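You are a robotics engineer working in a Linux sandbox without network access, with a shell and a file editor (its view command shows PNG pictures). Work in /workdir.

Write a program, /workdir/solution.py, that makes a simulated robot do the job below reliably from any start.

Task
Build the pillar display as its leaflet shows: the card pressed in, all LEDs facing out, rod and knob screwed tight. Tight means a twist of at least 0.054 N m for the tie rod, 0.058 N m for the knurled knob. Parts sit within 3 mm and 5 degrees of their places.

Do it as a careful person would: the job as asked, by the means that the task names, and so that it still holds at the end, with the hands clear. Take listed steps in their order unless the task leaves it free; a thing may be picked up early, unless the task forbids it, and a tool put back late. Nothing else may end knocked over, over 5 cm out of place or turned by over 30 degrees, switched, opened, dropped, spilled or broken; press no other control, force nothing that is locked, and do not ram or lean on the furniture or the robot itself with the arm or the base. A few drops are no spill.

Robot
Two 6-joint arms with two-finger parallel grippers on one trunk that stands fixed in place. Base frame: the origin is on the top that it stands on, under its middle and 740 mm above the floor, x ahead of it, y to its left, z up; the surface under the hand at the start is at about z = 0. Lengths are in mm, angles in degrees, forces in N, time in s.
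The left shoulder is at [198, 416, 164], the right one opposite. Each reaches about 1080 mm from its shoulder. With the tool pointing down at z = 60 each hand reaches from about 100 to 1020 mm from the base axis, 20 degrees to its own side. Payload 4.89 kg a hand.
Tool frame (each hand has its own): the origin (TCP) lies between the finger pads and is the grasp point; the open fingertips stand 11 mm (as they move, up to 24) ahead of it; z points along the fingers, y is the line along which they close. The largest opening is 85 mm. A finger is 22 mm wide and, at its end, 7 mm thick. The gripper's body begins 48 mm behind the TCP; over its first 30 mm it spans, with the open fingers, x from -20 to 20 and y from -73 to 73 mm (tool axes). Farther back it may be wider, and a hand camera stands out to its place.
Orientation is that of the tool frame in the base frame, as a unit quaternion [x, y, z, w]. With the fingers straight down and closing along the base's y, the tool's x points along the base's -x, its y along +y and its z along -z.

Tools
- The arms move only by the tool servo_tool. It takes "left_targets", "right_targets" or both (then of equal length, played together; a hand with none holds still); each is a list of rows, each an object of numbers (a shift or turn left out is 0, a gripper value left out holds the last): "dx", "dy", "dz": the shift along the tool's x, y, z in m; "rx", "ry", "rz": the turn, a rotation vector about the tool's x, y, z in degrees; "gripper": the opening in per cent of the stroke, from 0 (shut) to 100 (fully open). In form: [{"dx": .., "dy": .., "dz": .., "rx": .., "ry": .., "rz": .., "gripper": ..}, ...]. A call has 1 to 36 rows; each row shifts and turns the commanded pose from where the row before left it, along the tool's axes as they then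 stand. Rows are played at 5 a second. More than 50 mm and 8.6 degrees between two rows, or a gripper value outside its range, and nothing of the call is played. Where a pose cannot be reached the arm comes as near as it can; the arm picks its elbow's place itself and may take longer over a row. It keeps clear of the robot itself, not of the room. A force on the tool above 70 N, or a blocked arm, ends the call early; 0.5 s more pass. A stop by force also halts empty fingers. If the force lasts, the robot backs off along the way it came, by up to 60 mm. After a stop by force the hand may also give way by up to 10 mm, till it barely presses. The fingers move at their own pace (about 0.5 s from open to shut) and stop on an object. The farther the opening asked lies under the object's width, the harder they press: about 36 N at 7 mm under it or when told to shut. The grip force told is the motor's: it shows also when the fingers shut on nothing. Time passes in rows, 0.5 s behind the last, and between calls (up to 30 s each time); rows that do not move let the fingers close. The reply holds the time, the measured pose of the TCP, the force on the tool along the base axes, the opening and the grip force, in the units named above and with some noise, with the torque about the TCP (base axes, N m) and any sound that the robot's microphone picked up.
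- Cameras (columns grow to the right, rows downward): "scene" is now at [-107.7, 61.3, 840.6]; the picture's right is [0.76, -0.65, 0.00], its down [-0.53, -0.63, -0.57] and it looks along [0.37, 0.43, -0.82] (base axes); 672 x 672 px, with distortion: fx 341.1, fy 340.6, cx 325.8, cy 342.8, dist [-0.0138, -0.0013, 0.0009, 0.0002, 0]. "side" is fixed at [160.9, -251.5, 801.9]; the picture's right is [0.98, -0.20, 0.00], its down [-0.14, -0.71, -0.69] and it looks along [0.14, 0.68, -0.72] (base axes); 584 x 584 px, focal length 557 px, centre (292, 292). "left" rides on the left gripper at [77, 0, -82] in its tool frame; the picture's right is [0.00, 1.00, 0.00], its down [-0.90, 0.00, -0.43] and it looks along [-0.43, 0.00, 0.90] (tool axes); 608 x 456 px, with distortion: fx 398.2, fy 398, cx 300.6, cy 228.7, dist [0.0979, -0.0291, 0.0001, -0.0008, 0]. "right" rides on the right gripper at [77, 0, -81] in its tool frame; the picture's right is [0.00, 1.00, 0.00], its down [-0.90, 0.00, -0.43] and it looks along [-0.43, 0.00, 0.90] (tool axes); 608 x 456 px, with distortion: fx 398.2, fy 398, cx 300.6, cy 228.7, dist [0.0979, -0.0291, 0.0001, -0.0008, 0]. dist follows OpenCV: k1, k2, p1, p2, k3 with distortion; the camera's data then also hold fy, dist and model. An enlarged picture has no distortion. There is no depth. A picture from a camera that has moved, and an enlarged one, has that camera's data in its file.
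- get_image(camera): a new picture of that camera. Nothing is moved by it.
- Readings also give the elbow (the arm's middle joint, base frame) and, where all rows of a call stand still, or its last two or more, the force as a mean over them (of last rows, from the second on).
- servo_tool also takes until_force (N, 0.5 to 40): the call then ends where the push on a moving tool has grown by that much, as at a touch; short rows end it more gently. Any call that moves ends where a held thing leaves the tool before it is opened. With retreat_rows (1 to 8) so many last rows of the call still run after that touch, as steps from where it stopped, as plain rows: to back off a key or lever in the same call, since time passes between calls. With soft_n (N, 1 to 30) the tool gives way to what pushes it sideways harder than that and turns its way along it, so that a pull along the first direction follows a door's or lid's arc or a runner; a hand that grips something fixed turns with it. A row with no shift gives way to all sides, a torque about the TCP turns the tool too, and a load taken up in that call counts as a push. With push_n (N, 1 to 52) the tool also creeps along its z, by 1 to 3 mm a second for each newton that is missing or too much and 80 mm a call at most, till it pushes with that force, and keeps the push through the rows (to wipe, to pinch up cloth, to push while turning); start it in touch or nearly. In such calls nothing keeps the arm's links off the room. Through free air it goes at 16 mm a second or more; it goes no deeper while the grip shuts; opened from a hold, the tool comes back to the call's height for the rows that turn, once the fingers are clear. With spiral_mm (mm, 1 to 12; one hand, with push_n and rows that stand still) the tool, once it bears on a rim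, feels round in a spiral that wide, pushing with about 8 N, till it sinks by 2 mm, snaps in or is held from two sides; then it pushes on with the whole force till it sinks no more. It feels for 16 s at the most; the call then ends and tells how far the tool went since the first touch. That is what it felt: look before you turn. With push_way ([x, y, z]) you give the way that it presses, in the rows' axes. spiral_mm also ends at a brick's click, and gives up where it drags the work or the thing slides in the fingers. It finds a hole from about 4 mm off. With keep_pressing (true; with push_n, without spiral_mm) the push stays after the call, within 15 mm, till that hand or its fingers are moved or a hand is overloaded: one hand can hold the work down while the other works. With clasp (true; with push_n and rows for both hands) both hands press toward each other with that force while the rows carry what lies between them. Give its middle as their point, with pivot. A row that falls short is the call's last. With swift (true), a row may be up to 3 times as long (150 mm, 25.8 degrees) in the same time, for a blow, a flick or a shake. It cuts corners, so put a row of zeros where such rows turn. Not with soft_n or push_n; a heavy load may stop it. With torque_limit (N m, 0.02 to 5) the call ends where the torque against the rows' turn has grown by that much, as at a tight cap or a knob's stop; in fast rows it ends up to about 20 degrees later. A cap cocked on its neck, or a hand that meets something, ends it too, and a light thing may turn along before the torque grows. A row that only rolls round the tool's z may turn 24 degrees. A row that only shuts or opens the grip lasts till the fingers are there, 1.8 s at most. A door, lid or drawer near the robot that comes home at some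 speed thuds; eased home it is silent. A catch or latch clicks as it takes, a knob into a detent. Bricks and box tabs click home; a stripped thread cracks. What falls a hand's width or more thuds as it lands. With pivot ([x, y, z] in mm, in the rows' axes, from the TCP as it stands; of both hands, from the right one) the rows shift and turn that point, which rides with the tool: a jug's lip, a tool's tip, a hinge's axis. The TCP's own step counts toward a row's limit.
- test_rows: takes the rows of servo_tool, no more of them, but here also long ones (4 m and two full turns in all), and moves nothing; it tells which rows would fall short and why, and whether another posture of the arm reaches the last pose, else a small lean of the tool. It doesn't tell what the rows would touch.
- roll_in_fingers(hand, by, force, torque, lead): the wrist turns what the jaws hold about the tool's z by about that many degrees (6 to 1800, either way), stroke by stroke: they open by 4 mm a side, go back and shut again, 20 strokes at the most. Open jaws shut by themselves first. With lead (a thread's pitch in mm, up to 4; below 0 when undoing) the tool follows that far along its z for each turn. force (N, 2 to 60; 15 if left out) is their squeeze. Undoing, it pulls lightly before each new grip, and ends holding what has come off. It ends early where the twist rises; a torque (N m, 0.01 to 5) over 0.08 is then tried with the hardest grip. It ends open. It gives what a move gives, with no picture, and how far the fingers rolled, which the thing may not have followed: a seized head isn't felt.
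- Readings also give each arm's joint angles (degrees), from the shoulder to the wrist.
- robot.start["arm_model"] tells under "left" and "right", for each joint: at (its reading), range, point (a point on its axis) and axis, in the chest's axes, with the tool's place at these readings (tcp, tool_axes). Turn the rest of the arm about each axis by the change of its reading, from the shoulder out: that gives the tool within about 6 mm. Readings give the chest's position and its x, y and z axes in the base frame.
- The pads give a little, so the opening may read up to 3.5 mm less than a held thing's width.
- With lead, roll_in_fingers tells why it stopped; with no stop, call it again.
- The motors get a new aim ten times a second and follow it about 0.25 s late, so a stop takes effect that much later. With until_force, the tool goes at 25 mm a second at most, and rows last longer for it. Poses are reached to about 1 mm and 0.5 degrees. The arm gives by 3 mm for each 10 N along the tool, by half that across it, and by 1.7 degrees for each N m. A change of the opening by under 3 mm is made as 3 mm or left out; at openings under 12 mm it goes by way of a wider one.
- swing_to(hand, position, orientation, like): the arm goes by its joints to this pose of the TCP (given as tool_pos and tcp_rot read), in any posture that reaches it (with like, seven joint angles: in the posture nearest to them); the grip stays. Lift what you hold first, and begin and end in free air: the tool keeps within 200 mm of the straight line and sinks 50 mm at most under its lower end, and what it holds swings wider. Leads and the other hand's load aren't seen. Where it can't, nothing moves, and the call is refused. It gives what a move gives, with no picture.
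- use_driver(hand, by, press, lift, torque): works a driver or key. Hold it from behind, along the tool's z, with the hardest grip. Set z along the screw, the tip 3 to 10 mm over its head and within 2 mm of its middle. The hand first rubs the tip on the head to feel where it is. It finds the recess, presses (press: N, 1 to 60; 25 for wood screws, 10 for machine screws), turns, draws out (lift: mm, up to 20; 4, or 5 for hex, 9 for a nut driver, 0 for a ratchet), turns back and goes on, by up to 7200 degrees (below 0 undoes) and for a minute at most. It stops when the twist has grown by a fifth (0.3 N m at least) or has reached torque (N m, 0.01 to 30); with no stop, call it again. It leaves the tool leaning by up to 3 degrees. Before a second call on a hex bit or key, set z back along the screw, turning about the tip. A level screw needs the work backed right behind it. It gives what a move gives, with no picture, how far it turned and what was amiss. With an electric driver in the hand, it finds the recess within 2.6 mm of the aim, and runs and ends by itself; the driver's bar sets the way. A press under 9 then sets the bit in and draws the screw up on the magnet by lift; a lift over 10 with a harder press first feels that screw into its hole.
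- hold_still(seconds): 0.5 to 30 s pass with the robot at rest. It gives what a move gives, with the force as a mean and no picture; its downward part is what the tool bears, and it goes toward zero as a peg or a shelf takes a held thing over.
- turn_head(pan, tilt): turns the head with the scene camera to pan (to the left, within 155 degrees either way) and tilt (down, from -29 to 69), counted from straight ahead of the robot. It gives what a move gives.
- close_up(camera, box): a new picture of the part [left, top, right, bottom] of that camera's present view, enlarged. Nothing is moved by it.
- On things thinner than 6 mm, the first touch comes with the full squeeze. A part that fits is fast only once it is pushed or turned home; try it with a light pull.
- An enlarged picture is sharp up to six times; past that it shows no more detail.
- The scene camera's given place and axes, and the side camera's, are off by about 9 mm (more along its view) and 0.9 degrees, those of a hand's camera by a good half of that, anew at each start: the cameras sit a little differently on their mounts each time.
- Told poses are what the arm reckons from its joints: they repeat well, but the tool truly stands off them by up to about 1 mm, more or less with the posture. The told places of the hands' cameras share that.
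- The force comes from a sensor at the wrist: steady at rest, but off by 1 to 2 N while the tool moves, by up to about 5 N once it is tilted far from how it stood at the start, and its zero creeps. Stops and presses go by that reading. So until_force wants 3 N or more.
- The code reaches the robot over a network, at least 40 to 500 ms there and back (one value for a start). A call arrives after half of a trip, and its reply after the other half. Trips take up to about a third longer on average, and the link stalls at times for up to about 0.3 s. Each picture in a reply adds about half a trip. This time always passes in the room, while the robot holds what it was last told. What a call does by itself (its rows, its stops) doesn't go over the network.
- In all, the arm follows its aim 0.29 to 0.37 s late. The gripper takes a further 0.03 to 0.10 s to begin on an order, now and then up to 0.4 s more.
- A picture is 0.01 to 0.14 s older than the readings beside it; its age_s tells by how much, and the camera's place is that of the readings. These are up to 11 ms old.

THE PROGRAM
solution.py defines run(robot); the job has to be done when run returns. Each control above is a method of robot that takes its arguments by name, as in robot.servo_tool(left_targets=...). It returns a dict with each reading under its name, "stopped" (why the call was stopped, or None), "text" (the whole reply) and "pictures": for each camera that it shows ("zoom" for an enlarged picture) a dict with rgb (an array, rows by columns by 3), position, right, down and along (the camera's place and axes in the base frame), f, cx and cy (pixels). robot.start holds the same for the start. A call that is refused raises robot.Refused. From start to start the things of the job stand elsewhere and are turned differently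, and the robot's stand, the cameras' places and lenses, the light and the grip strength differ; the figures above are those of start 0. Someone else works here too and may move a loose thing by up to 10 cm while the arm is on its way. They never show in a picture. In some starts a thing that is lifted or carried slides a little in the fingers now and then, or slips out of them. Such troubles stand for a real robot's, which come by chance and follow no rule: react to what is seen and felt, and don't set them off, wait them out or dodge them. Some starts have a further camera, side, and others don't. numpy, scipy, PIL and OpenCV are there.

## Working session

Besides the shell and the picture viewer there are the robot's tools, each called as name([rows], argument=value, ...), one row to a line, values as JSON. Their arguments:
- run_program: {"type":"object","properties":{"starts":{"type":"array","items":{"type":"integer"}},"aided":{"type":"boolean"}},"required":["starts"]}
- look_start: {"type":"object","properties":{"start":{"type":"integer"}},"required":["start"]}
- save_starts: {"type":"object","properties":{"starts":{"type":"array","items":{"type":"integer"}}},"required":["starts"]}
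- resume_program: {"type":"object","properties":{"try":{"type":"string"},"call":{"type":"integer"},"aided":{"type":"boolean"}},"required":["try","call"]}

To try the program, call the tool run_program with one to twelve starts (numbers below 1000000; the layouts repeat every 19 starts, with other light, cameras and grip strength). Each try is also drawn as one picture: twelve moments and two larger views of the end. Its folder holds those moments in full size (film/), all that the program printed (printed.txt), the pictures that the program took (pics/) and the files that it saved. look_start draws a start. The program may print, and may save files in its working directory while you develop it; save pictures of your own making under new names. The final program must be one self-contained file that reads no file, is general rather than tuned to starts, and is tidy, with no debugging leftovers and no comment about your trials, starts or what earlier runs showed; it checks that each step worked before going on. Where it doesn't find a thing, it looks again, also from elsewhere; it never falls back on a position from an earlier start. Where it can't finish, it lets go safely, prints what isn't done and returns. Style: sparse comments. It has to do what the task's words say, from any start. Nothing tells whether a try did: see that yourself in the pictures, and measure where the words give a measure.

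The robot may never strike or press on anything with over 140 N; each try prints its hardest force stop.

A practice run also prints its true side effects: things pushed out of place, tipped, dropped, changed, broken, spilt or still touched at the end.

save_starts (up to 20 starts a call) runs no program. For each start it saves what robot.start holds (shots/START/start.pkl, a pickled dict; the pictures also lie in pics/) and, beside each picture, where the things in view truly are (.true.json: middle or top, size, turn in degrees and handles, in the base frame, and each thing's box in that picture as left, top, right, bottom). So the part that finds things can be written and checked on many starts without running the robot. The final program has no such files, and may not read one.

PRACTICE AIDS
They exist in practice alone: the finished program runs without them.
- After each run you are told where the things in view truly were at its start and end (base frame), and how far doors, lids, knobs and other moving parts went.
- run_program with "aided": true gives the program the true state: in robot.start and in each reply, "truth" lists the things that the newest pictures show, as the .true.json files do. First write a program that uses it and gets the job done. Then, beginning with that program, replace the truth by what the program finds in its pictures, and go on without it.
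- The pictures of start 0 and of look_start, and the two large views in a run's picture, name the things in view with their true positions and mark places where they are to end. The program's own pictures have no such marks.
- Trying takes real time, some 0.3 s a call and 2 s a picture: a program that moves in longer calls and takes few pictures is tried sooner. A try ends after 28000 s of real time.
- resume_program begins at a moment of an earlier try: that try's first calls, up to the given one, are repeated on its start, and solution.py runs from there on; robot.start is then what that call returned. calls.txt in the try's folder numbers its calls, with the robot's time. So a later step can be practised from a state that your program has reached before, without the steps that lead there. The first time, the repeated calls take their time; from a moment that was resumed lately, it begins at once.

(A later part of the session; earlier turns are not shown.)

```bash
cd /workdir && ls && wc -l src/*.py && ls dev && ls -d */ | head -50 && python3 dev/chk.py 036 | head -80
```

```text
dev
pics
runs
shots
solution.py
src
start0
summ.py
summ2.py
   232 src/a_shapes.py
   213 src/b_arm.py
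   245 src/c_plan.py
   196 src/d_view.py
   178 src/e_find.py
   227 src/ee_stray.py
   214 src/f_rig.py
   325 src/g_sight.py
   390 src/h_job.py
  2220 total
base0.py
base1.py
build.py
chk.py
det_test.py
drops.py
ed.py
hand2.py
hand3.py
hand4.py
hand_test.py
he4.npy
inject.py
layouts.py
lib.py
m1.py
m2.py
m3.py
m4.py
meas.py
mont.py
notes.py
plan_test.py
probe.py
self.py
show.py
slips.py
stray_data.py
stray_test.py
t.py
tail_survey.py
why.py
dev/
pics/
runs/
shots/
src/
start0/
== 036_start49
42 survey 10 [690. 1110. -830.] base 1.21 holder 0.85 rack 1.03 cap 0.00 knob 1.10
104 room [44.57 -6.19] [0. 0.]
128 slide rack [44.57 -6.19] [45.7 -5.8]
162 INJECT drop card [336. 616. 251.]
192 far card [337. 622.] 0.82 0.81 0.81 #20
215 near card 0.55 TRUE [0.1 -0.1 -0.4] tilt 90 #21
215 found card None True 0 [322.7 604.1 39.0 -21.9 118.2 -113.9 ] TRUE [0.1 -0.1 -0.4] tilt 90
215 trouble no arm can bring the card to the base
215 trouble no arm can bring the card to the base
215 trouble no arm can bring the card to the base
215 trouble no arm can bring the card to the base
215 trouble no arm can bring the card to the base
215 STOP no arm can bring the card to the base
rolls [] locates 5 hops 0 end 215 STOP no arm can bring the card to th
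== 036_start54
43 survey 10 [690. 570. -1420.] base 1.15 holder 1.06 rack 0.76 cap 1.29 knob 1.19
108 look rack n=66 s=0.36 #12
119 trouble the rack has to be looked at again
124 look rack n=66 s=0.37 #17
134 trouble the rack has to be looked at again
139 look rack n=66 s=0.44 #22
150 trouble the rack has to be looked at again
155 look rack n=66 s=0.33 #27
166 trouble the rack has to be looked at again
171 look rack n=66 s=0.39 #32
180 trouble the rack has to be looked at again
184 look rack n=66 s=0.43 #36
193 STOP the rack has to be looked at again
rolls [] locates 28 hops 0 end 193 STOP the rack has to be looked at ag
== 036_start55
42 survey 10 [740. 700. -1280.] base 0.44 holder 1.13 rack 1.22 cap 1.28 knob 1.04
118 INJECT drop card [329. 188. 268.]
136 far card [327. 188.] 0.74 0.74 0.73 #13
158 near card 0.64 TRUE [0.1 0.4 -0.1] tilt 90 #14
158 found card None True 0 [358.8 177.5 3.7 87.5 25.9 25.8] TRUE [0.1 0.4 -0.1] tilt 90
158 trouble no arm can bring the card to the base
158 trouble no arm can bring the card to the base
158 trouble no arm can bring the card to the base
158 trouble no arm can bring the card to the base
158 trouble no arm can bring the card to the base
158 STOP no arm can bring the card to the base
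rolls [] locates 2 hops 0 end 158 STOP no arm can bring the card to th
== 036_start56
98 hand card 2 [-0.0 0.0 -0.0 0. -0.0 0. ] TRUE [-0.6 -0.7 0.3] tilt 1 #11
102 INJECT drop card [431. 565. 254.]
128 far card [414. 569.] 0.76 0.74 0.74 #12
148 near card 0.68 TRUE [-0.1 0.1 -1.3] tilt 90 #13
148 found card None True 0 [442.1 589.9 3.7 -17.0 -117.2 118.4] TRUE [-0.1 0.1 -1.3] tilt 90
148 trouble no arm can bring the card to the base
148 trouble no arm can bring the card to the base
148 trouble no arm can bring the card to the base
148 trouble no arm can bring the card to the base
148 trouble no arm can bring the card to the base
148 STOP no arm can bring the card to the base
rolls [] locates 0 hops 0 end 148 STOP no arm can bring the card to th
```

```bash
cd /workdir && cat src/a_shapes.py src/b_arm.py
```

```text
"""Builds the pillar display: card, tie rod, four posts, four LED modules, cap and knob.

Lengths are in mm and angles in degrees; poses are 4 x 4 matrices.
"""
import itertools
import math
from contextlib import suppress

import cv2
import numpy as np
from scipy.optimize import least_squares
from scipy.spatial.transform import Rotation

UP = np.array([0.0, 0.0, 1.0])


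class Trouble(Exception):
    """A step did not work."""


# ---------------------------------------------------------------- poses

def shift(x=0.0, y=0.0, z=0.0):
    T = np.eye(4)
    T[:3, 3] = x, y, z
    return T


def turn(x=0.0, y=0.0, z=0.0):
    T = np.eye(4)
    T[:3, :3] = Rotation.from_rotvec([x, y, z], degrees=True).as_matrix()
    return T


def flat(x, y, yaw, z=0.0):
    return shift(x, y, z) @ turn(z=yaw)


def twist(v):
    return shift(*v[:3]) @ turn(*v[3:6])


def untwist(T):
    return np.r_[T[:3, 3], Rotation.from_matrix(T[:3, :3]).as_rotvec(degrees=True)]


def apply(T, points):
    return np.asarray(points, float) @ T[:3, :3].T + T[:3, 3]


def yaw_of(T):
    return math.degrees(math.atan2(T[1, 0], T[0, 0]))


def norm(v):
    return np.linalg.norm(v, axis=-1)


def unit(v):
    return v / np.maximum(norm(v), 1e-9)[..., None]


def lattice(xs, ys, zs):
    return np.array(list(itertools.product(xs, ys, zs)), float)


def raised(T, height):
    return shift(z=height) @ T


def gap(A, B):
    """Distance and angle between two poses."""
    v = untwist(inv(A) @ B)
    return norm(v[:3]), norm(v[3:])


def blend(A, B, f):
    v = untwist(inv(A) @ B)
    return A @ twist(f * v)


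inv = np.linalg.inv
DOWN = turn(y=180)


# ---------------------------------------------------------------- the kit

def box(hx, hy, z0, z1, x=0.0, y=0.0):
    return np.array([[x - hx, y - hy, z0], [x + hx, y + hy, z1]], float)


def outline(hx, hy, z, x=0.0, y=0.0):
    c = [(x + i * hx, y + j * hy, z) for i, j in ((-1, -1), (1, -1), (1, 1), (-1, 1))]
    return [(c[k], c[(k + 1) % 4]) for k in range(4)]


def uprights(hx, hy, z0, z1, x=0.0, y=0.0):
    return [((x + i * hx, y + j * hy, z0), (x + i * hx, y + j * hy, z1)) for i in (-1, 1) for j in (-1, 1)]


def circle(r, z, x=0.0, y=0.0, n=16):
    c = [(x + r * math.cos(a), y + r * math.sin(a), z) for a in np.linspace(0, 2 * math.pi, n + 1)]
    return list(zip(c, c[1:]))


def cross(z, outer, groove, core):
    """The section of a corner post."""
    quarter = [(core, groove), (outer, groove), (outer, outer), (groove, outer), (groove, core)]
    c = [tuple(p) for a in range(0, 360, 90) for p in apply(flat(0, 0, a, z), np.c_[quarter, np.zeros(5)])]
    return list(zip(c, c[1:] + c[:1]))


def slab(hx, hy, z0, z1, y=0.0):
    return outline(hx, hy, z0, y=y) + uprights(hx, hy, z0, z1, y=y) + outline(hx, hy, z1, y=y)


class Shape:
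    """Boxes, round pieces (radius, foot, top) and the edges that show in pictures."""

    def __init__(self, boxes=(), rounds=(), edges=()):
        self.boxes = np.array(list(boxes) + [box(r, r, a, b) for r, a, b in rounds])
        self.screens = np.array(list(boxes) + [box(0.7 * r, 0.7 * r, a, b) for r, a, b in rounds])
        self.rounds = rounds
        self.edges = np.array(edges, float).reshape(-1, 2, 3)
        self.bounds = np.array([self.boxes[:, 0].min(0), self.boxes[:, 1].max(0)])
        self.height = self.bounds[1, 2]


CORNERS = ((1, 1), (-1, 1), (-1, -1), (1, -1))
POST_HOLES = ((0, -32), (0, 32), (-55, -32), (-55, 32))
RACK_SLOTS = (-81, -27, 27, 81)

SHAPES = {
    'base': Shape(
        [box(65, 65, 0, 34), box(20.1, 4.5, 34, 42, y=17)],
        edges=outline(65, 65, 34) + outline(20.1, 4.5, 42, y=17)
        + [e for i, j in CORNERS for e in outline(8.95, 8.95, 34, 37.5 * i, 37.5 * j)]),
    'holder': Shape([box(80, 55, 0, 28)], edges=outline(80, 55, 28) + outline(80, 55, 0)),
    'rack': Shape([box(50, 105, 0, 28)], edges=outline(50, 105, 28) + outline(50, 105, 0)),
    'card': Shape(
        [box(20, 1, 7, 59), box(16, 1, 0, 7), box(13, 3.5, 34, 52)],
        edges=slab(20, 1, 7, 59) + outline(16, 1, 0) + slab(13, 3.5, 34, 52)),
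    'rod': Shape(rounds=[(5.95, 7.1, 123), (3, 125.2, 155.5), (2.1, 155.5, 157.1), (3, 0, 6)]),
    'post': Shape(
        [box(7.5, 7.5, 0, 141)],
        edges=uprights(7.5, 7.5, 2, 139) + cross(141, 6.65, 3, 3.55) + cross(1.4, 7.5, 2.1, 3.55)),
    'module': Shape(
        [box(29.4, 2.5, 0, 120, y=-4), box(33, 1.5, 1.3, 118.7), box(24.5, 2.5, 2, 118, y=4)],
        edges=slab(29.4, 2.5, 0, 120, y=-4) + slab(33, 1.5, 1.3, 118.7)[:8] + outline(32.4, 0.8, 120)[1::2]
        + slab(24.5, 2.5, 2, 118, y=4)),
    'cap': Shape(
        [box(49.5, 49.5, 0, 12), box(17, 17, 12, 26)],
        edges=outline(49.5, 49.5, 12) + outline(17, 17, 26) + circle(3.4, 26, n=8)),
    'knob': Shape(rounds=[(13.6, 0, 17)]),
}

SEATS = {
    'card': [shift(0, 17, 35.5)],
    'rod': [shift(z=26.5)],
    'post': [shift(37.5 * i, 37.5 * j, 14) for i, j in CORNERS],
    'module': [turn(z=a) @ shift(0, -37.5, 34) for a in (0, 90, 180, 270)],
    'cap': [shift(z=148.5)],
    'knob': [shift(z=174.5)],
}
# How far above its seat a part meets the mouth that takes it.
STROKE = {'card': 6.5, 'rod': 7.5, 'post': 20, 'module': 121, 'cap': 35, 'knob': 9}
# Turns about its own axis that leave a part the same.
TURNS = {'card': (0,), 'post': range(0, 360, 90), 'module': (0,), 'cap': range(0, 360, 90),
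         'rod': range(0, 360, 45), 'knob': range(0, 360, 45)}
ORDER = ('card', 'rod') + ('post',) * 4 + ('module',) * 4 + ('cap', 'knob')


class Thing:
    """A thing that lies on the table (no parent) or rides on another thing or in a hand."""

    def __init__(self, kind, local, parent=None):
        self.kind, self.local, self.parent = kind, local, parent
        self.shape = SHAPES[kind]
        self.home = None if parent is None else (parent, local)
        self.views, self.sunk = [], 0  # for a part that went astray: the pictures that show it, and how deep it may stick

    @property
    def T(self):
        return self.local if self.parent is None else self.parent.T @ self.local

    def attach(self, parent, T):
        self.parent = parent
        self.local = T if parent is None else inv(parent.T) @ T

    @property
    def astray(self):
        return self.parent is None and bool(self.views)

    @property
    def upright(self):
        return self.T[2, 2] > 0.85

    def corners(self):
        return apply(self.T, lattice(*self.shape.bounds.T))

    def drawn(self, G, distance):
        """The tool's pose in a grasp G, drawn back the way that the part comes out."""
        return shift(*distance * (self.T[:3, 2] if self.upright else UP)) @ self.T @ G


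def end_for_end(part):
    return shift(z=part.shape.height) @ turn(y=180)


def stock(holder, rack):
    """The parts as they come, standing in the two holders."""
    parts = [Thing('card', shift(55, 32, 4), holder), Thing('rod', shift(54, -33, 4), holder)]
    parts += [Thing('post', shift(x, y, 4), holder) for x, y in POST_HOLES]
    return parts + [Thing('module', shift(0, y, 4), rack) for y in RACK_SLOTS]


def box_distances(points, T, boxes):
    """Signed distance from each point to the nearest of the boxes at pose T."""
    p = (points - T[:3, 3]) @ T[:3, :3]
    best = np.inf
    for low, high in boxes:
        d = np.abs(p - (low + high) / 2) - (high - low) / 2
        best = np.minimum(best, norm(np.maximum(d, 0)) + np.minimum(d.max(-1), 0))
    return best


def fill(low, high, largest):
    """Balls (x, y, z, radius) that fill a box."""
    low, high = np.minimum(low, high), np.maximum(low, high)
    r = min((high - low).min() / 2, largest)
    axes = [np.linspace(a + r, b - r, math.ceil((b - a - 2 * r) / (1.5 * r) - 1e-6) + 1) for a, b in zip(low, high)]
    return np.array([(*p, r) for p in itertools.product(*axes)])


# ---------------------------------------------------------------- the arms

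PAD = 12.0  # a grasp's point lies this far ahead of the TCP
SAG = 24.0  # how far a part may slide in the fingers and still be held
HOVER = SAG + 8
OVERHEAD = 190.0  # above everything on the table
MAST = np.array([(0, 0, 35, 62), (45, 0, 100, 45), (-55, 0, 100, 45)]
                + [(13 - 0.2 * z, 0, z, 40) for z in range(140, 800, 50)] + [(-140, 0, 860, 100)], float)


def fingertip(opening):
    """How far the fingers' ends are ahead of the TCP."""
    return math.sqrt(57 ** 2 - (opening / 2 - 5) ** 2) - 32.5


def finger_boxes(opening):
    half, tip = opening / 2, fingertip(opening)
    one = [((-11, half, tip - 7), (11, half + 7, tip)), ((-11, half, tip - 38), (11, half + 14, tip - 6)),
           ((-14, half + 2, tip - 58), (14, half + 32, tip - 40)), ((-18, 20, -84), (18, 65 + opening / 8, -56)),
           ((-18, half / 2 + 8, -58), (18, half / 2 + 48, tip - 58))]
    one = np.array(one, float)
    return np.sort(np.concatenate([one, one * (1, -1, 1)]), axis=1)


def hand_balls(opening, known={}):
    """The gripper and its camera as balls in the tool frame, margins included."""
    key = round(opening)
    if key not in known:
        balls = [fill(low, high, 5 if high[2] > -30 else 10) for low, high in finger_boxes(key)]
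        balls = np.concatenate(balls) + (0, 0, 0, 1)
        body = [(0, 0, -74, 28), (0, 22, -74, 27), (0, -22, -74, 27), (0, 0, -115, 44), (0, 0, -155, 46),
                (83, 0, -96, 26), (55, 0, -112, 22), (-44, 0, -102, 31)]
        known[key] = np.concatenate([balls, body])
    return known[key]


def part_balls(shape):
    """A held part as balls, with the room that it takes if it slides down in the fingers."""
    low, high = shape.bounds
    return fill(np.minimum(low, -6) * (1, 1, 0) - SAG * UP, np.maximum(high, 6), 9)


class Arm:
    """A UR5e in its elbow-up posture.

    A config is (heading, reach and height of the wrist, pitch, lean, roll), angles in radians.
    """
    UPPER, FORE, SHOULDER, ASIDE, WRIST, TOOL = 425.0, 392.0, 164.0, 134.0, 100.0, 242.0
    HOUSING = (70.0, 115.0, 160.0)

    def __init__(self, name, foot):
        self.name, self.foot = name, np.array([foot[0], foot[1], 0.0])
        self.side = -1.0 if name == 'left' else 1.0
        self.column = np.array([(*foot[:2], z, r) for z, r in ((15, 80), (80, 66), (160, 66), (195, 62))])
        self.T, self.aim = np.eye(4), np.eye(4)
        self.opening, self.shut = 85.0, False
        self.held, self.gripped, self.slid = None, 0.0, 0.0
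        self.eye, self.calibrated = np.eye(4), False

    def axes(self, heading, pitch):
        zero = np.zeros_like(heading)
        ahead = np.stack([np.cos(heading), np.sin(heading), zero], -1)
        left = np.stack([-np.sin(heading), np.cos(heading), zero], -1)
        c, s = np.cos(pitch)[..., None], np.sin(pitch)[..., None]
        return ahead, left, c * ahead - s * UP, -s * ahead - c * UP

    def config(self, T):
        x, z = T[..., :3, 0], T[..., :3, 2]
        w = T[..., :3, 3] - self.TOOL * z - self.foot
        reach = np.sqrt(np.maximum(w[..., 0] ** 2 + w[..., 1] ** 2 - self.ASIDE ** 2, 0))
        heading = np.arctan2(w[..., 1], w[..., 0]) - self.side * np.arctan2(self.ASIDE, reach)
        heading = (heading + math.pi) % (2 * math.pi) - math.pi
        ahead, left, _, _ = self.axes(heading, heading)
        pitch = np.arctan2(-(z * ahead).sum(-1), -z[..., 2])
        link = self.axes(heading, pitch)[2]
        lean = np.arcsin(np.clip((z * left).sum(-1), -1, 1))
        roll = np.arctan2((x * np.cross(z, link)).sum(-1), -(x * link).sum(-1))
        return np.stack([heading, reach, w[..., 2], pitch, lean, roll], -1)

    def pose(self, c):
        heading, reach, height, pitch, lean, roll = np.moveaxis(c, -1, 0)
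        ahead, left, link, down = self.axes(heading, pitch)
        z = np.cos(lean)[..., None] * down + np.sin(lean)[..., None] * left
        x = np.sin(roll)[..., None] * np.cross(z, link) - np.cos(roll)[..., None] * link
        T = np.zeros(heading.shape + (4, 4))
        T[..., :3, 0], T[..., :3, 1], T[..., :3, 2], T[..., 3, 3] = x, np.cross(z, x), z, 1
        T[..., :3, 3] = (self.foot + reach[..., None] * ahead + self.side * self.ASIDE * left
                         + height[..., None] * UP + self.TOOL * z)
        return T

    def links(self, T):
        """For poses T: the room left to the joints' limits, and the links as balls."""
        heading, reach, height, pitch, lean, roll = np.moveaxis(self.config(T), -1, 0)
        ahead, left, link, _ = self.axes(heading, pitch)
        inward = self.side * left
        a, h = reach - self.WRIST * np.cos(pitch), height + self.WRIST * np.sin(pitch) - self.SHOULDER
        span = np.maximum(np.hypot(a, h), 40)
        lift = np.arctan2(a, h) - np.arccos(
            np.clip((span ** 2 + self.UPPER ** 2 - self.FORE ** 2) / (2 * span * self.UPPER), -1, 1))
        room = np.minimum.reduce([
            span - 162, 800 - span, reach - 50, 3 * (166 - np.degrees(np.abs(heading))),
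            3 * (168 - np.degrees(np.abs(roll))), 3 * (np.degrees(lift) + 88), 3 * (66 - np.degrees(np.abs(lean)))])
        shoulder = self.foot + self.SHOULDER * UP
        elbow = shoulder + self.UPPER * (np.sin(lift)[:, None] * ahead + np.cos(lift)[:, None] * UP)
        wrist = shoulder + a[:, None] * ahead + h[:, None] * UP
        hand, z = T[:, :3, 3] - self.TOOL * T[:, :3, 2], T[:, :3, 2]
        balls = [(shoulder + s * inward, 64) for s in self.HOUSING]
        balls += [(shoulder + f * (elbow - shoulder) + 138 * inward, 60) for f in np.linspace(0.1, 0.9, 7)]
        balls += [(elbow + s * inward, 72) for s in (7, 80, 150)]
        balls += [(elbow + f * (wrist - elbow) + 7 * inward, 54) for f in np.linspace(0.15, 0.9, 6)]
        balls += [(wrist + s * inward, 54) for s in (-15, 60, 130)]
        balls += [(wrist + self.ASIDE * inward - 25 * link, 54), (hand - 50 * link, 54),
                  (hand - 20 * z, 54), (hand + 45 * z, 50)]
        return room, np.stack([np.c_[p, np.full(len(p), r)] for p, r in balls], 1)

    def carried(self, T, balls):
        """Balls given in the tool frame, at poses T."""
        points = np.einsum('nij,kj->nki', T[:, :3, :3], balls[:, :3]) + T[:, None, :3, 3]
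        return np.concatenate([points, np.broadcast_to(balls[:, 3:], points.shape[:2] + (1,))], -1)

    def body(self, T, opening):
        """The hand as a few large balls, with the margin that the robot keeps to itself."""
        hand = [(0, 0, -80, 44), (0, 0, -120, 54), (83, 0, -96, 35), (-44, 0, -102, 41)]
        for s in (-1, 1):
            hand += [(0, s * (opening / 2 + 7), 8, 29), (0, s * (opening / 2 + 18), -28, 32),
                     (0, s * (50 + opening / 8), -62, 34)]
        return self.carried(T, np.array(hand))


def ball_gaps(a, b):
    """The least gap between balls a (poses, balls, 4) and balls b, for each pose."""
    d = norm(a[:, :, None, :3] - b[..., None, :, :3]) - a[:, :, None, 3] - b[..., None, :, 3]
    return d.min((1, 2))


def walls(ends):
    far, left, right = ends
    return [(np.eye(4), np.array([b], float)) for b in (
        [(far - 10, -3000, 0), (3000, 3000, 3000)], [(-3000, left + 20, 0), (3000, 3000, 3000)],
        [(-3000, -3000, 0), (3000, right - 20, 3000)])]


class World:
    """What stands where, and how much room an arm has among it."""

    def __init__(self, arms):
        self.arms, self.things, self.fixed, self.margin = arms, [], [], 0.0

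    def other(self, arm):
        return self.arms[arm is self.arms[0]]

    def fence(self, leaflet, ends):
        """Takes in the walls, the leaflet and whatever stands beyond the kit on either side."""
        ys = [t.T[1, 3] for t in self.things] + [leaflet[1, 3]]
        spans = [(-210, 210), (-3000, min(ys) - leaflet[1, 3] - 260), (max(ys) - leaflet[1, 3] + 260, 3000)]
        self.fixed = [(leaflet @ turn(y=35), np.array([[(0, a, -10), (60, b, 330)]], float)) for a, b in spans]
        self.fixed += [(leaflet, np.array([[(120, a, 0), (200, b, 170)]], float)) for a, b in spans[:1]]
        self.fixed += [(np.eye(4), np.array([b], float)) for b in (
            [(150, -3000, 0), (3000, min(ys) - 200, 75)], [(150, max(ys) + 200, 0), (3000, 3000, 75)])]
        self.fixed += walls(ends)

    def on(self, parent, kind=None):
        return [t for t in self.things if t.parent is parent and kind in (None, t.kind)]

    def solids(self, ignore=()):
        loose = [t for t in self.things if not isinstance(t.parent, Arm) and t not in ignore]
        return [(t.T, t.shape.boxes) for t in loose] + self.fixed

    def ball_room(self, balls, ignore=(), cap=40.0):
        room = np.minimum((balls[..., 2] - balls[..., 3]).min(-1) + 1, cap)
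        for T, boxes in self.solids(ignore):
            corners = apply(T, lattice(*zip(boxes[:, 0].min(0), boxes[:, 1].max(0))))
            reach = balls[..., 3:] + cap
            near = ((balls[..., :3] > corners.min(0) - reach) & (balls[..., :3] < corners.max(0) + reach)).all(-1)
            if near.any():
                picked = balls[near]
                np.minimum.at(room, np.nonzero(near)[0], box_distances(picked[:, :3], T, boxes) - picked[:, 3])
        return room

    def room(self, arm, poses, opening, ignore=(), load=None):
        """The least free distance at each pose; below zero it is out of reach or touches something."""
        T = np.array(poses).reshape(-1, 4, 4)
        room, links = arm.links(T)
        whole = np.concatenate([links, arm.body(T, opening)], 1)
        columns = np.concatenate([a.column for a in self.arms])
        shoulder = 0.6 * links[:, 1:2] + 0.4 * links[:, 2:3] + (0, 0, 0, 10)
        upper = np.concatenate([links[:, :10] - (0, 0, 0, 6), shoulder], 1)
        room = np.minimum.reduce([room, ball_gaps(whole[:, 22:], upper),
                                  ball_gaps(whole[:, 13:], columns), ball_gaps(whole[:, 3:], MAST)]) - self.margin
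        live = room > -5
        if live.any():
            hand = hand_balls(opening) if load is None else np.concatenate([hand_balls(opening), load])
            hand = arm.carried(T[live], hand)
            room[live] = np.minimum.reduce([room[live], self.ball_room(links[live], ignore),
                                            self.ball_room(hand, ignore, 20.0)])
            if load is not None:
                robot = np.concatenate([links[live, :10], np.tile(arm.column, (live.sum(), 1, 1))], 1)
                room[live] = np.minimum(room[live], ball_gaps(hand[:, -len(load):], robot))
        return room

    def swing(self, arm, ignore=()):
        """The headings that the arm can turn to before its shoulder sweeps into something."""
        now = arm.config(arm.T)[0]
        headings = now + np.radians(np.arange(-200, 201))
        inward = arm.side * arm.axes(headings, headings)[1]
        balls = [np.c_[arm.foot + arm.SHOULDER * UP + s * inward, np.full(len(inward), 64)] for s in arm.HOUSING]
        room = self.ball_room(np.stack(balls, 1), ignore) - self.margin / 2
        tight = room < min(room[200], 1) - 0.01
        above, below = np.nonzero(tight[200:])[0], np.nonzero(tight[200::-1])[0]
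        return (headings[201 - below[0]] if len(below) else -math.pi,
                headings[199 + above[0]] if len(above) else math.pi)
```

```bash
cd /workdir && cat src/c_plan.py
```

```text
# ---------------------------------------------------------------- choosing grasps

SPARE, LOOSE = 18.0, 8.0  # the opening over a part's width when taking it and when letting go


class Grasp:
    """Where the tool is in a part's frame."""

    def __init__(self, yaw, tilt, height, width, aside=0.0, cost=0.0, y=0.0):
        self.G = shift(0, y, height) @ turn(z=yaw) @ shift(aside) @ DOWN @ turn(y=tilt) @ shift(z=-PAD)
        self.width = width
        self.cost = cost + (tilt / 15) ** 2 + abs(aside) / 10


def above(floor, tilt):
    """The grasp's height at which the lower corner of a tilted finger is at floor."""
    t = math.radians(abs(tilt))
    return floor + 12.5 * math.cos(t) + 11 * math.sin(t)


def grasps(kind, to_seat=True):
    halves, quarters, eighths = (0, 180), range(0, 360, 90), range(0, 360, 45)
    if kind == 'card':
        return [Grasp(a, t, h, 7, math.copysign(s, t), (h - 46) / 4 + s / 3) for a in halves
                for t in (0, 8, -8, 16, -16, 22, -22, 32, -32) for h in (46, 52) for s in (0, 9)]
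    if kind == 'rod':
        return [Grasp(a, 0, 108, 12) for a in eighths]
    if kind == 'post':
        return [Grasp(a, t, 121, 15) for a in quarters for t in (0, 15, -15, 28, -28, 42)]
    if kind == 'module':
        return [Grasp(a, t, 106, 13, math.copysign(s, t), 3 * (t > 0), 0.5) for a in halves
                for t in (-16, -22, 22, -32, 32, -42, 42) for s in (4, 10)]
    if kind == 'cap':
        return [Grasp(a, t, above(13.5, t), 34) for a in quarters for t in (0, 14, -14, 28, -28, 42, -42)]
    if kind == 'knob':
        return [Grasp(a, t, above(2, t), 28) for a in eighths for t in ((0,) if to_seat else (0, 20, -20, 38, -38))]
    return [Grasp(a, t, above(35.5, t), 9, y=17) for a in halves for t in (0, 15, -15, 30, -30, 42)]


def slanted_grasps(kind, across):
    """Grasps for a part that lies or leans, closing along its y or, if across, along its x.

    The fingers come slantwise over its top end and may have to stop short of what it lies on.
    """
    width, half, heights = {
        'card': ((7, 20, (48,)), (40, 3.5, (44, 36))), 'rod': ((12, 6, (108, 90, 70)),) * 2,
        'post': ((15, 7.5, (121, 100, 80)),) * 2, 'module': ((13, 33, (104, 85)), (66, 6.5, (100, 80))),
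        'cap': ((34, 17, (24,)), (34, 17, (24,))), 'knob': ((28, 14, (12,)),) * 2}[kind][across]
    found = []
    for yaw, tilt, (rank, height) in itertools.product((0, 180), (25, 35, 45, 55, 65), enumerate(heights)):
        t = math.radians(tilt)
        short = (fingertip(width) - PAD) * math.sin(t) + 11 * math.cos(t) - half + 0.6
        for aside in {max(short, 0, half - 14), max(0, half - 14), max(short, half - 3)}:
            found += [Grasp(yaw + 90 * across, s * tilt, height, width, s * aside, 3 * rank + aside / 2) for s in (1, -1)]
    return found


def stroke_of(part, parent):
    """How far a part is lowered into its place on a parent, or on the table."""
    return 0 if parent is None else STROKE[part.kind] if parent.kind == 'base' else 24


class Option:
    """An arm and a grasp that take a part to a seat on a parent, or to a place on the table."""

    def __init__(self, cost, part, arm, grasp, parent, seat):
        self.cost, self.part, self.arm, self.grasp, self.parent, self.seat = cost, part, arm, grasp, parent, seat
        self.stroke = stroke_of(part, parent)

    @property
    def target(self):
        return self.seat if self.parent is None else self.parent.T @ self.seat


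def cheapest(options):
    return min(filter(None, options), key=lambda o: o.cost, default=None)


class Planner:
    def __init__(self, world):
        self.world = world

    def rate(self, arm, strokes, opening, ignore=(), load=None):
        """The cost of each stroke (a list of poses); infinite where it cannot be made."""
        T = np.array(strokes)
        config, cost = arm.config(T), np.full(len(T), np.inf)
        low, high = self.world.swing(arm, ignore)
        live = (config[..., 0].min(1) >= low) & (config[..., 0].max(1) <= high)
        if live.any():
            room = self.world.room(arm, T[live], opening, ignore, load).reshape(live.sum(), -1).min(1)
            reach, roll = config[live, 0, 1], config[live, 0, 5]
            cost[live] = np.where(room < 0, np.inf, np.maximum(8 - room, 0) ** 2 / 12 + (roll / 2.2) ** 2
                                  + np.maximum(np.abs(reach - 450) - 200, 0) / 60)
        return cost

    def seating(self, part, arm, grasp, parent, seats, extra=0.0):
        """The best of the seats for a part in this grasp, or None."""
        frame, stroke = np.eye(4) if parent is None else parent.T, stroke_of(part, parent)
        rises = sorted({0, min(stroke, 18), min(stroke, 45), stroke + HOVER})
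        strokes = [[raised(frame @ S @ grasp.G, h) for h in rises] for S in seats]
        costs = extra + self.rate(arm, strokes, grasp.width + LOOSE, [part])
        return Option(costs.min(), part, arm, grasp, parent, seats[costs.argmin()]) if costs.min() < np.inf else None

    def best(self, part, choices, parent, seats, extra=0.0):
        """The best way to take a part and bring it to one of the seats, or None."""
        best, rises = None, (0, 25, stroke_of(part, part.parent) + part.sunk + HOVER)
        for arm in self.world.arms:
            picks = self.rate(arm, [[part.drawn(g.G, h) for h in rises] for g in choices],
                              min(choices[0].width + SPARE, 85), [part])
            if part.astray:
                picks += self.rate(arm, [[part.drawn(g.G, 1)] for g in choices], choices[0].width, [part])
            picks += [g.cost + 4 * (not arm.calibrated) for g in choices]
            for k in np.argsort(picks):
                if picks[k] + 0.5 >= (best.cost if best else np.inf):
                    break
                best = cheapest([best, self.seating(part, arm, choices[k], parent, seats, picks[k] + extra)])
        return best

    def inset(self, T):
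        """How near a place is to a shoulder; what stands there is in the way, so it goes first and comes last."""
        return max(0.0, 330 - min(norm(T[:2, 3] - arm.foot[:2]) for arm in self.world.arms))

    def open_seats(self, part, base):
        """The base, its free seats for a part, and what each costs."""
        taken = [t.local[:3, 3] for t in self.world.on(base, part.kind)]
        seats = [S @ turn(z=a) for S in SEATS[part.kind] if all(norm(S[:3, 3] - p) > 10 for p in taken)
                 for a in TURNS[part.kind]]
        extra = np.array([self.inset(base.T @ S) / 5 for S in seats])
        return base, seats, extra - extra.min()

    def to_base(self, part, base):
        return self.best(part, grasps(part.kind), *self.open_seats(part, base)) if part.upright else None

    def next_move(self, kind, base):
        """The best way to bring a part of this kind to the base, or None."""
        parts = [t for t in self.world.things if t.kind == kind and t.parent is not base]
        parts = [t for t in parts if t.astray] or parts
        for part in sorted(parts, key=lambda t: (t.parent is not None, -self.inset(t.T), t.T[0, 3])):
            option = self.to_base(part, base)
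            if option:
                return option

    def relay(self, part, base, spots):
        """A way to set a part down at one of the spots, from where it can be taken to the base."""
        kept = part.local
        for spot in spots:
            option = self.shift_to(part, None, [flat(*spot, a) for a in range(0, 360, 45)])
            if option:
                part.local = option.seat
                onward = self.to_base(part, base)
                part.local = kept
                if onward:
                    return option

    def shift_to(self, part, parent, seats):
        """The best way, by any grasp, to stand a part in one of the seats, or None."""
        sets = [grasps(part.kind, False)] if part.upright else []
        sets += [slanted_grasps(part.kind, across) for across in (0, 1) if part.astray]
        return cheapest(self.best(part, choices, parent, seats) for choices in sets)

    def rescue(self, part, base, spots):
        """A way to bring a stray part back to its holder or to stand it on the table; it may be turned end for end."""
        kept = part.local
        ways = [kept] + [kept @ end_for_end(part)] * (part.kind in ('post', 'module') and kept[2, 2] < 0.5)
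        for part.local in ways:
            parent, seat = part.home
            option = parent and self.shift_to(part, parent, [seat @ turn(z=a) for a in TURNS[part.kind]])
            if not option and part.kind not in ('card', 'rod'):
                option = self.relay(part, base, spots)
            if option:
                return option
        part.local = kept

    def drag(self, thing, offset):
        """A way to slide the base by its card slot, or the rack by a module, or None."""
        riders = self.world.on(thing)
        goal = shift(*offset) @ thing.T
        rim = np.array([e[0] + f * (e[1] - e[0]) for e in thing.shape.edges[:4] for f in np.arange(0, 1, 0.1)])
        rim = np.c_[rim[:, :2], np.full(len(rim), 9.0), np.full(len(rim), 1.0)]
        before, after = (self.world.ball_room(np.c_[apply(T, rim[:, :3]), rim[:, 3]][None], [thing] + riders)[0]
                         for T in (thing.T, goal))
        if after < min(before, 6) or (thing.kind == 'base' and riders):
            return None
        handles = [thing] if thing.kind == 'base' else sorted(riders, key=lambda t: self.inset(t.T))
        for handle in handles:
            choices, options = grasps(handle.kind), []
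            for arm in self.world.arms:
                here = [handle.T @ g.G for g in choices]
                costs = self.rate(arm, [[T, raised(T, 36)] for T in here], choices[0].width + SPARE, [handle])
                kept, thing.local = thing.local, goal
                costs += self.rate(arm, [[shift(*offset, h) @ T for h in (0, 36)] for T in here],
                                   choices[0].width + LOOSE, [handle])
                thing.local = kept
                options += [Option(c + g.cost + 4 * (not arm.calibrated), handle, arm, g, None, shift(*offset) @ handle.T)
                            for c, g in zip(costs, choices) if c < np.inf]
            if options:
                return cheapest(options)

    def rehearse(self, base, kinds):
        """How many parts of these kinds can be brought to the base in turn; a part on the table may be relayed."""
        things, arms = self.world.things, self.world.arms
        kept, count = ([(t.parent, t.local) for t in things], [arm.T for arm in arms]), 0
        self.world.margin += 3
        for kind in kinds:
            if kind in ('cap', 'knob'):
                ghost = Thing(kind, base.T @ SEATS[kind][0])
                option = self.to_base(ghost, base)
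                ghost = [t for t in things if t.kind == kind]
            else:
                option = self.next_move(kind, base)
                ghost = [option.part] if option else []
            if option is None:
                break
            for part in ghost:
                part.attach(base, option.target)
            option.arm.T, count = option.target @ option.grasp.G, count + 1
        self.world.margin -= 3
        for thing, (parent, local) in zip(things, kept[0]):
            thing.parent, thing.local = parent, local
        for arm, T in zip(arms, kept[1]):
            arm.T = T
        return count

    def make_room(self, base, rack, kinds):
        """The least offsets of the rack and the base with which the arms get at all seats and parts."""
        foot = min((arm.foot for arm in self.world.arms), key=lambda p: norm(base.T[:3, 3] - p))
        along = rack.T[:2, 1] * np.sign(rack.T[:2, 1] @ (rack.T[:3, 3] - foot)[:2])
        bearing = math.degrees(math.atan2(*(base.T[:3, 3] - foot)[1::-1]))
        outward = [d * turn(z=bearing + a)[:2, 0] for d in (15, 30, 44) for a in (0, 35, -35, 65, -65)]
        still = [np.zeros(2)]
        pairs = itertools.product(still + [d * along for d in range(15, 106, 15) if self.drag(rack, d * along)],
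                                  still + outward)
        kept, best = (rack.local, base.local), (-1, None)
        for pair in sorted(pairs, key=lambda p: norm(p[0]) + 2.5 * norm(p[1])):
            rack.local, base.local = shift(*pair[0]) @ kept[0], kept[1]
            if pair[1].any() and not self.drag(base, pair[1]):
                continue
            base.local = shift(*pair[1]) @ kept[1]
            best = max(best, (self.rehearse(base, kinds), pair), key=lambda b: b[0])
            if best[0] == len(kinds):
                break
        rack.local, base.local = kept
        return best[1]
```

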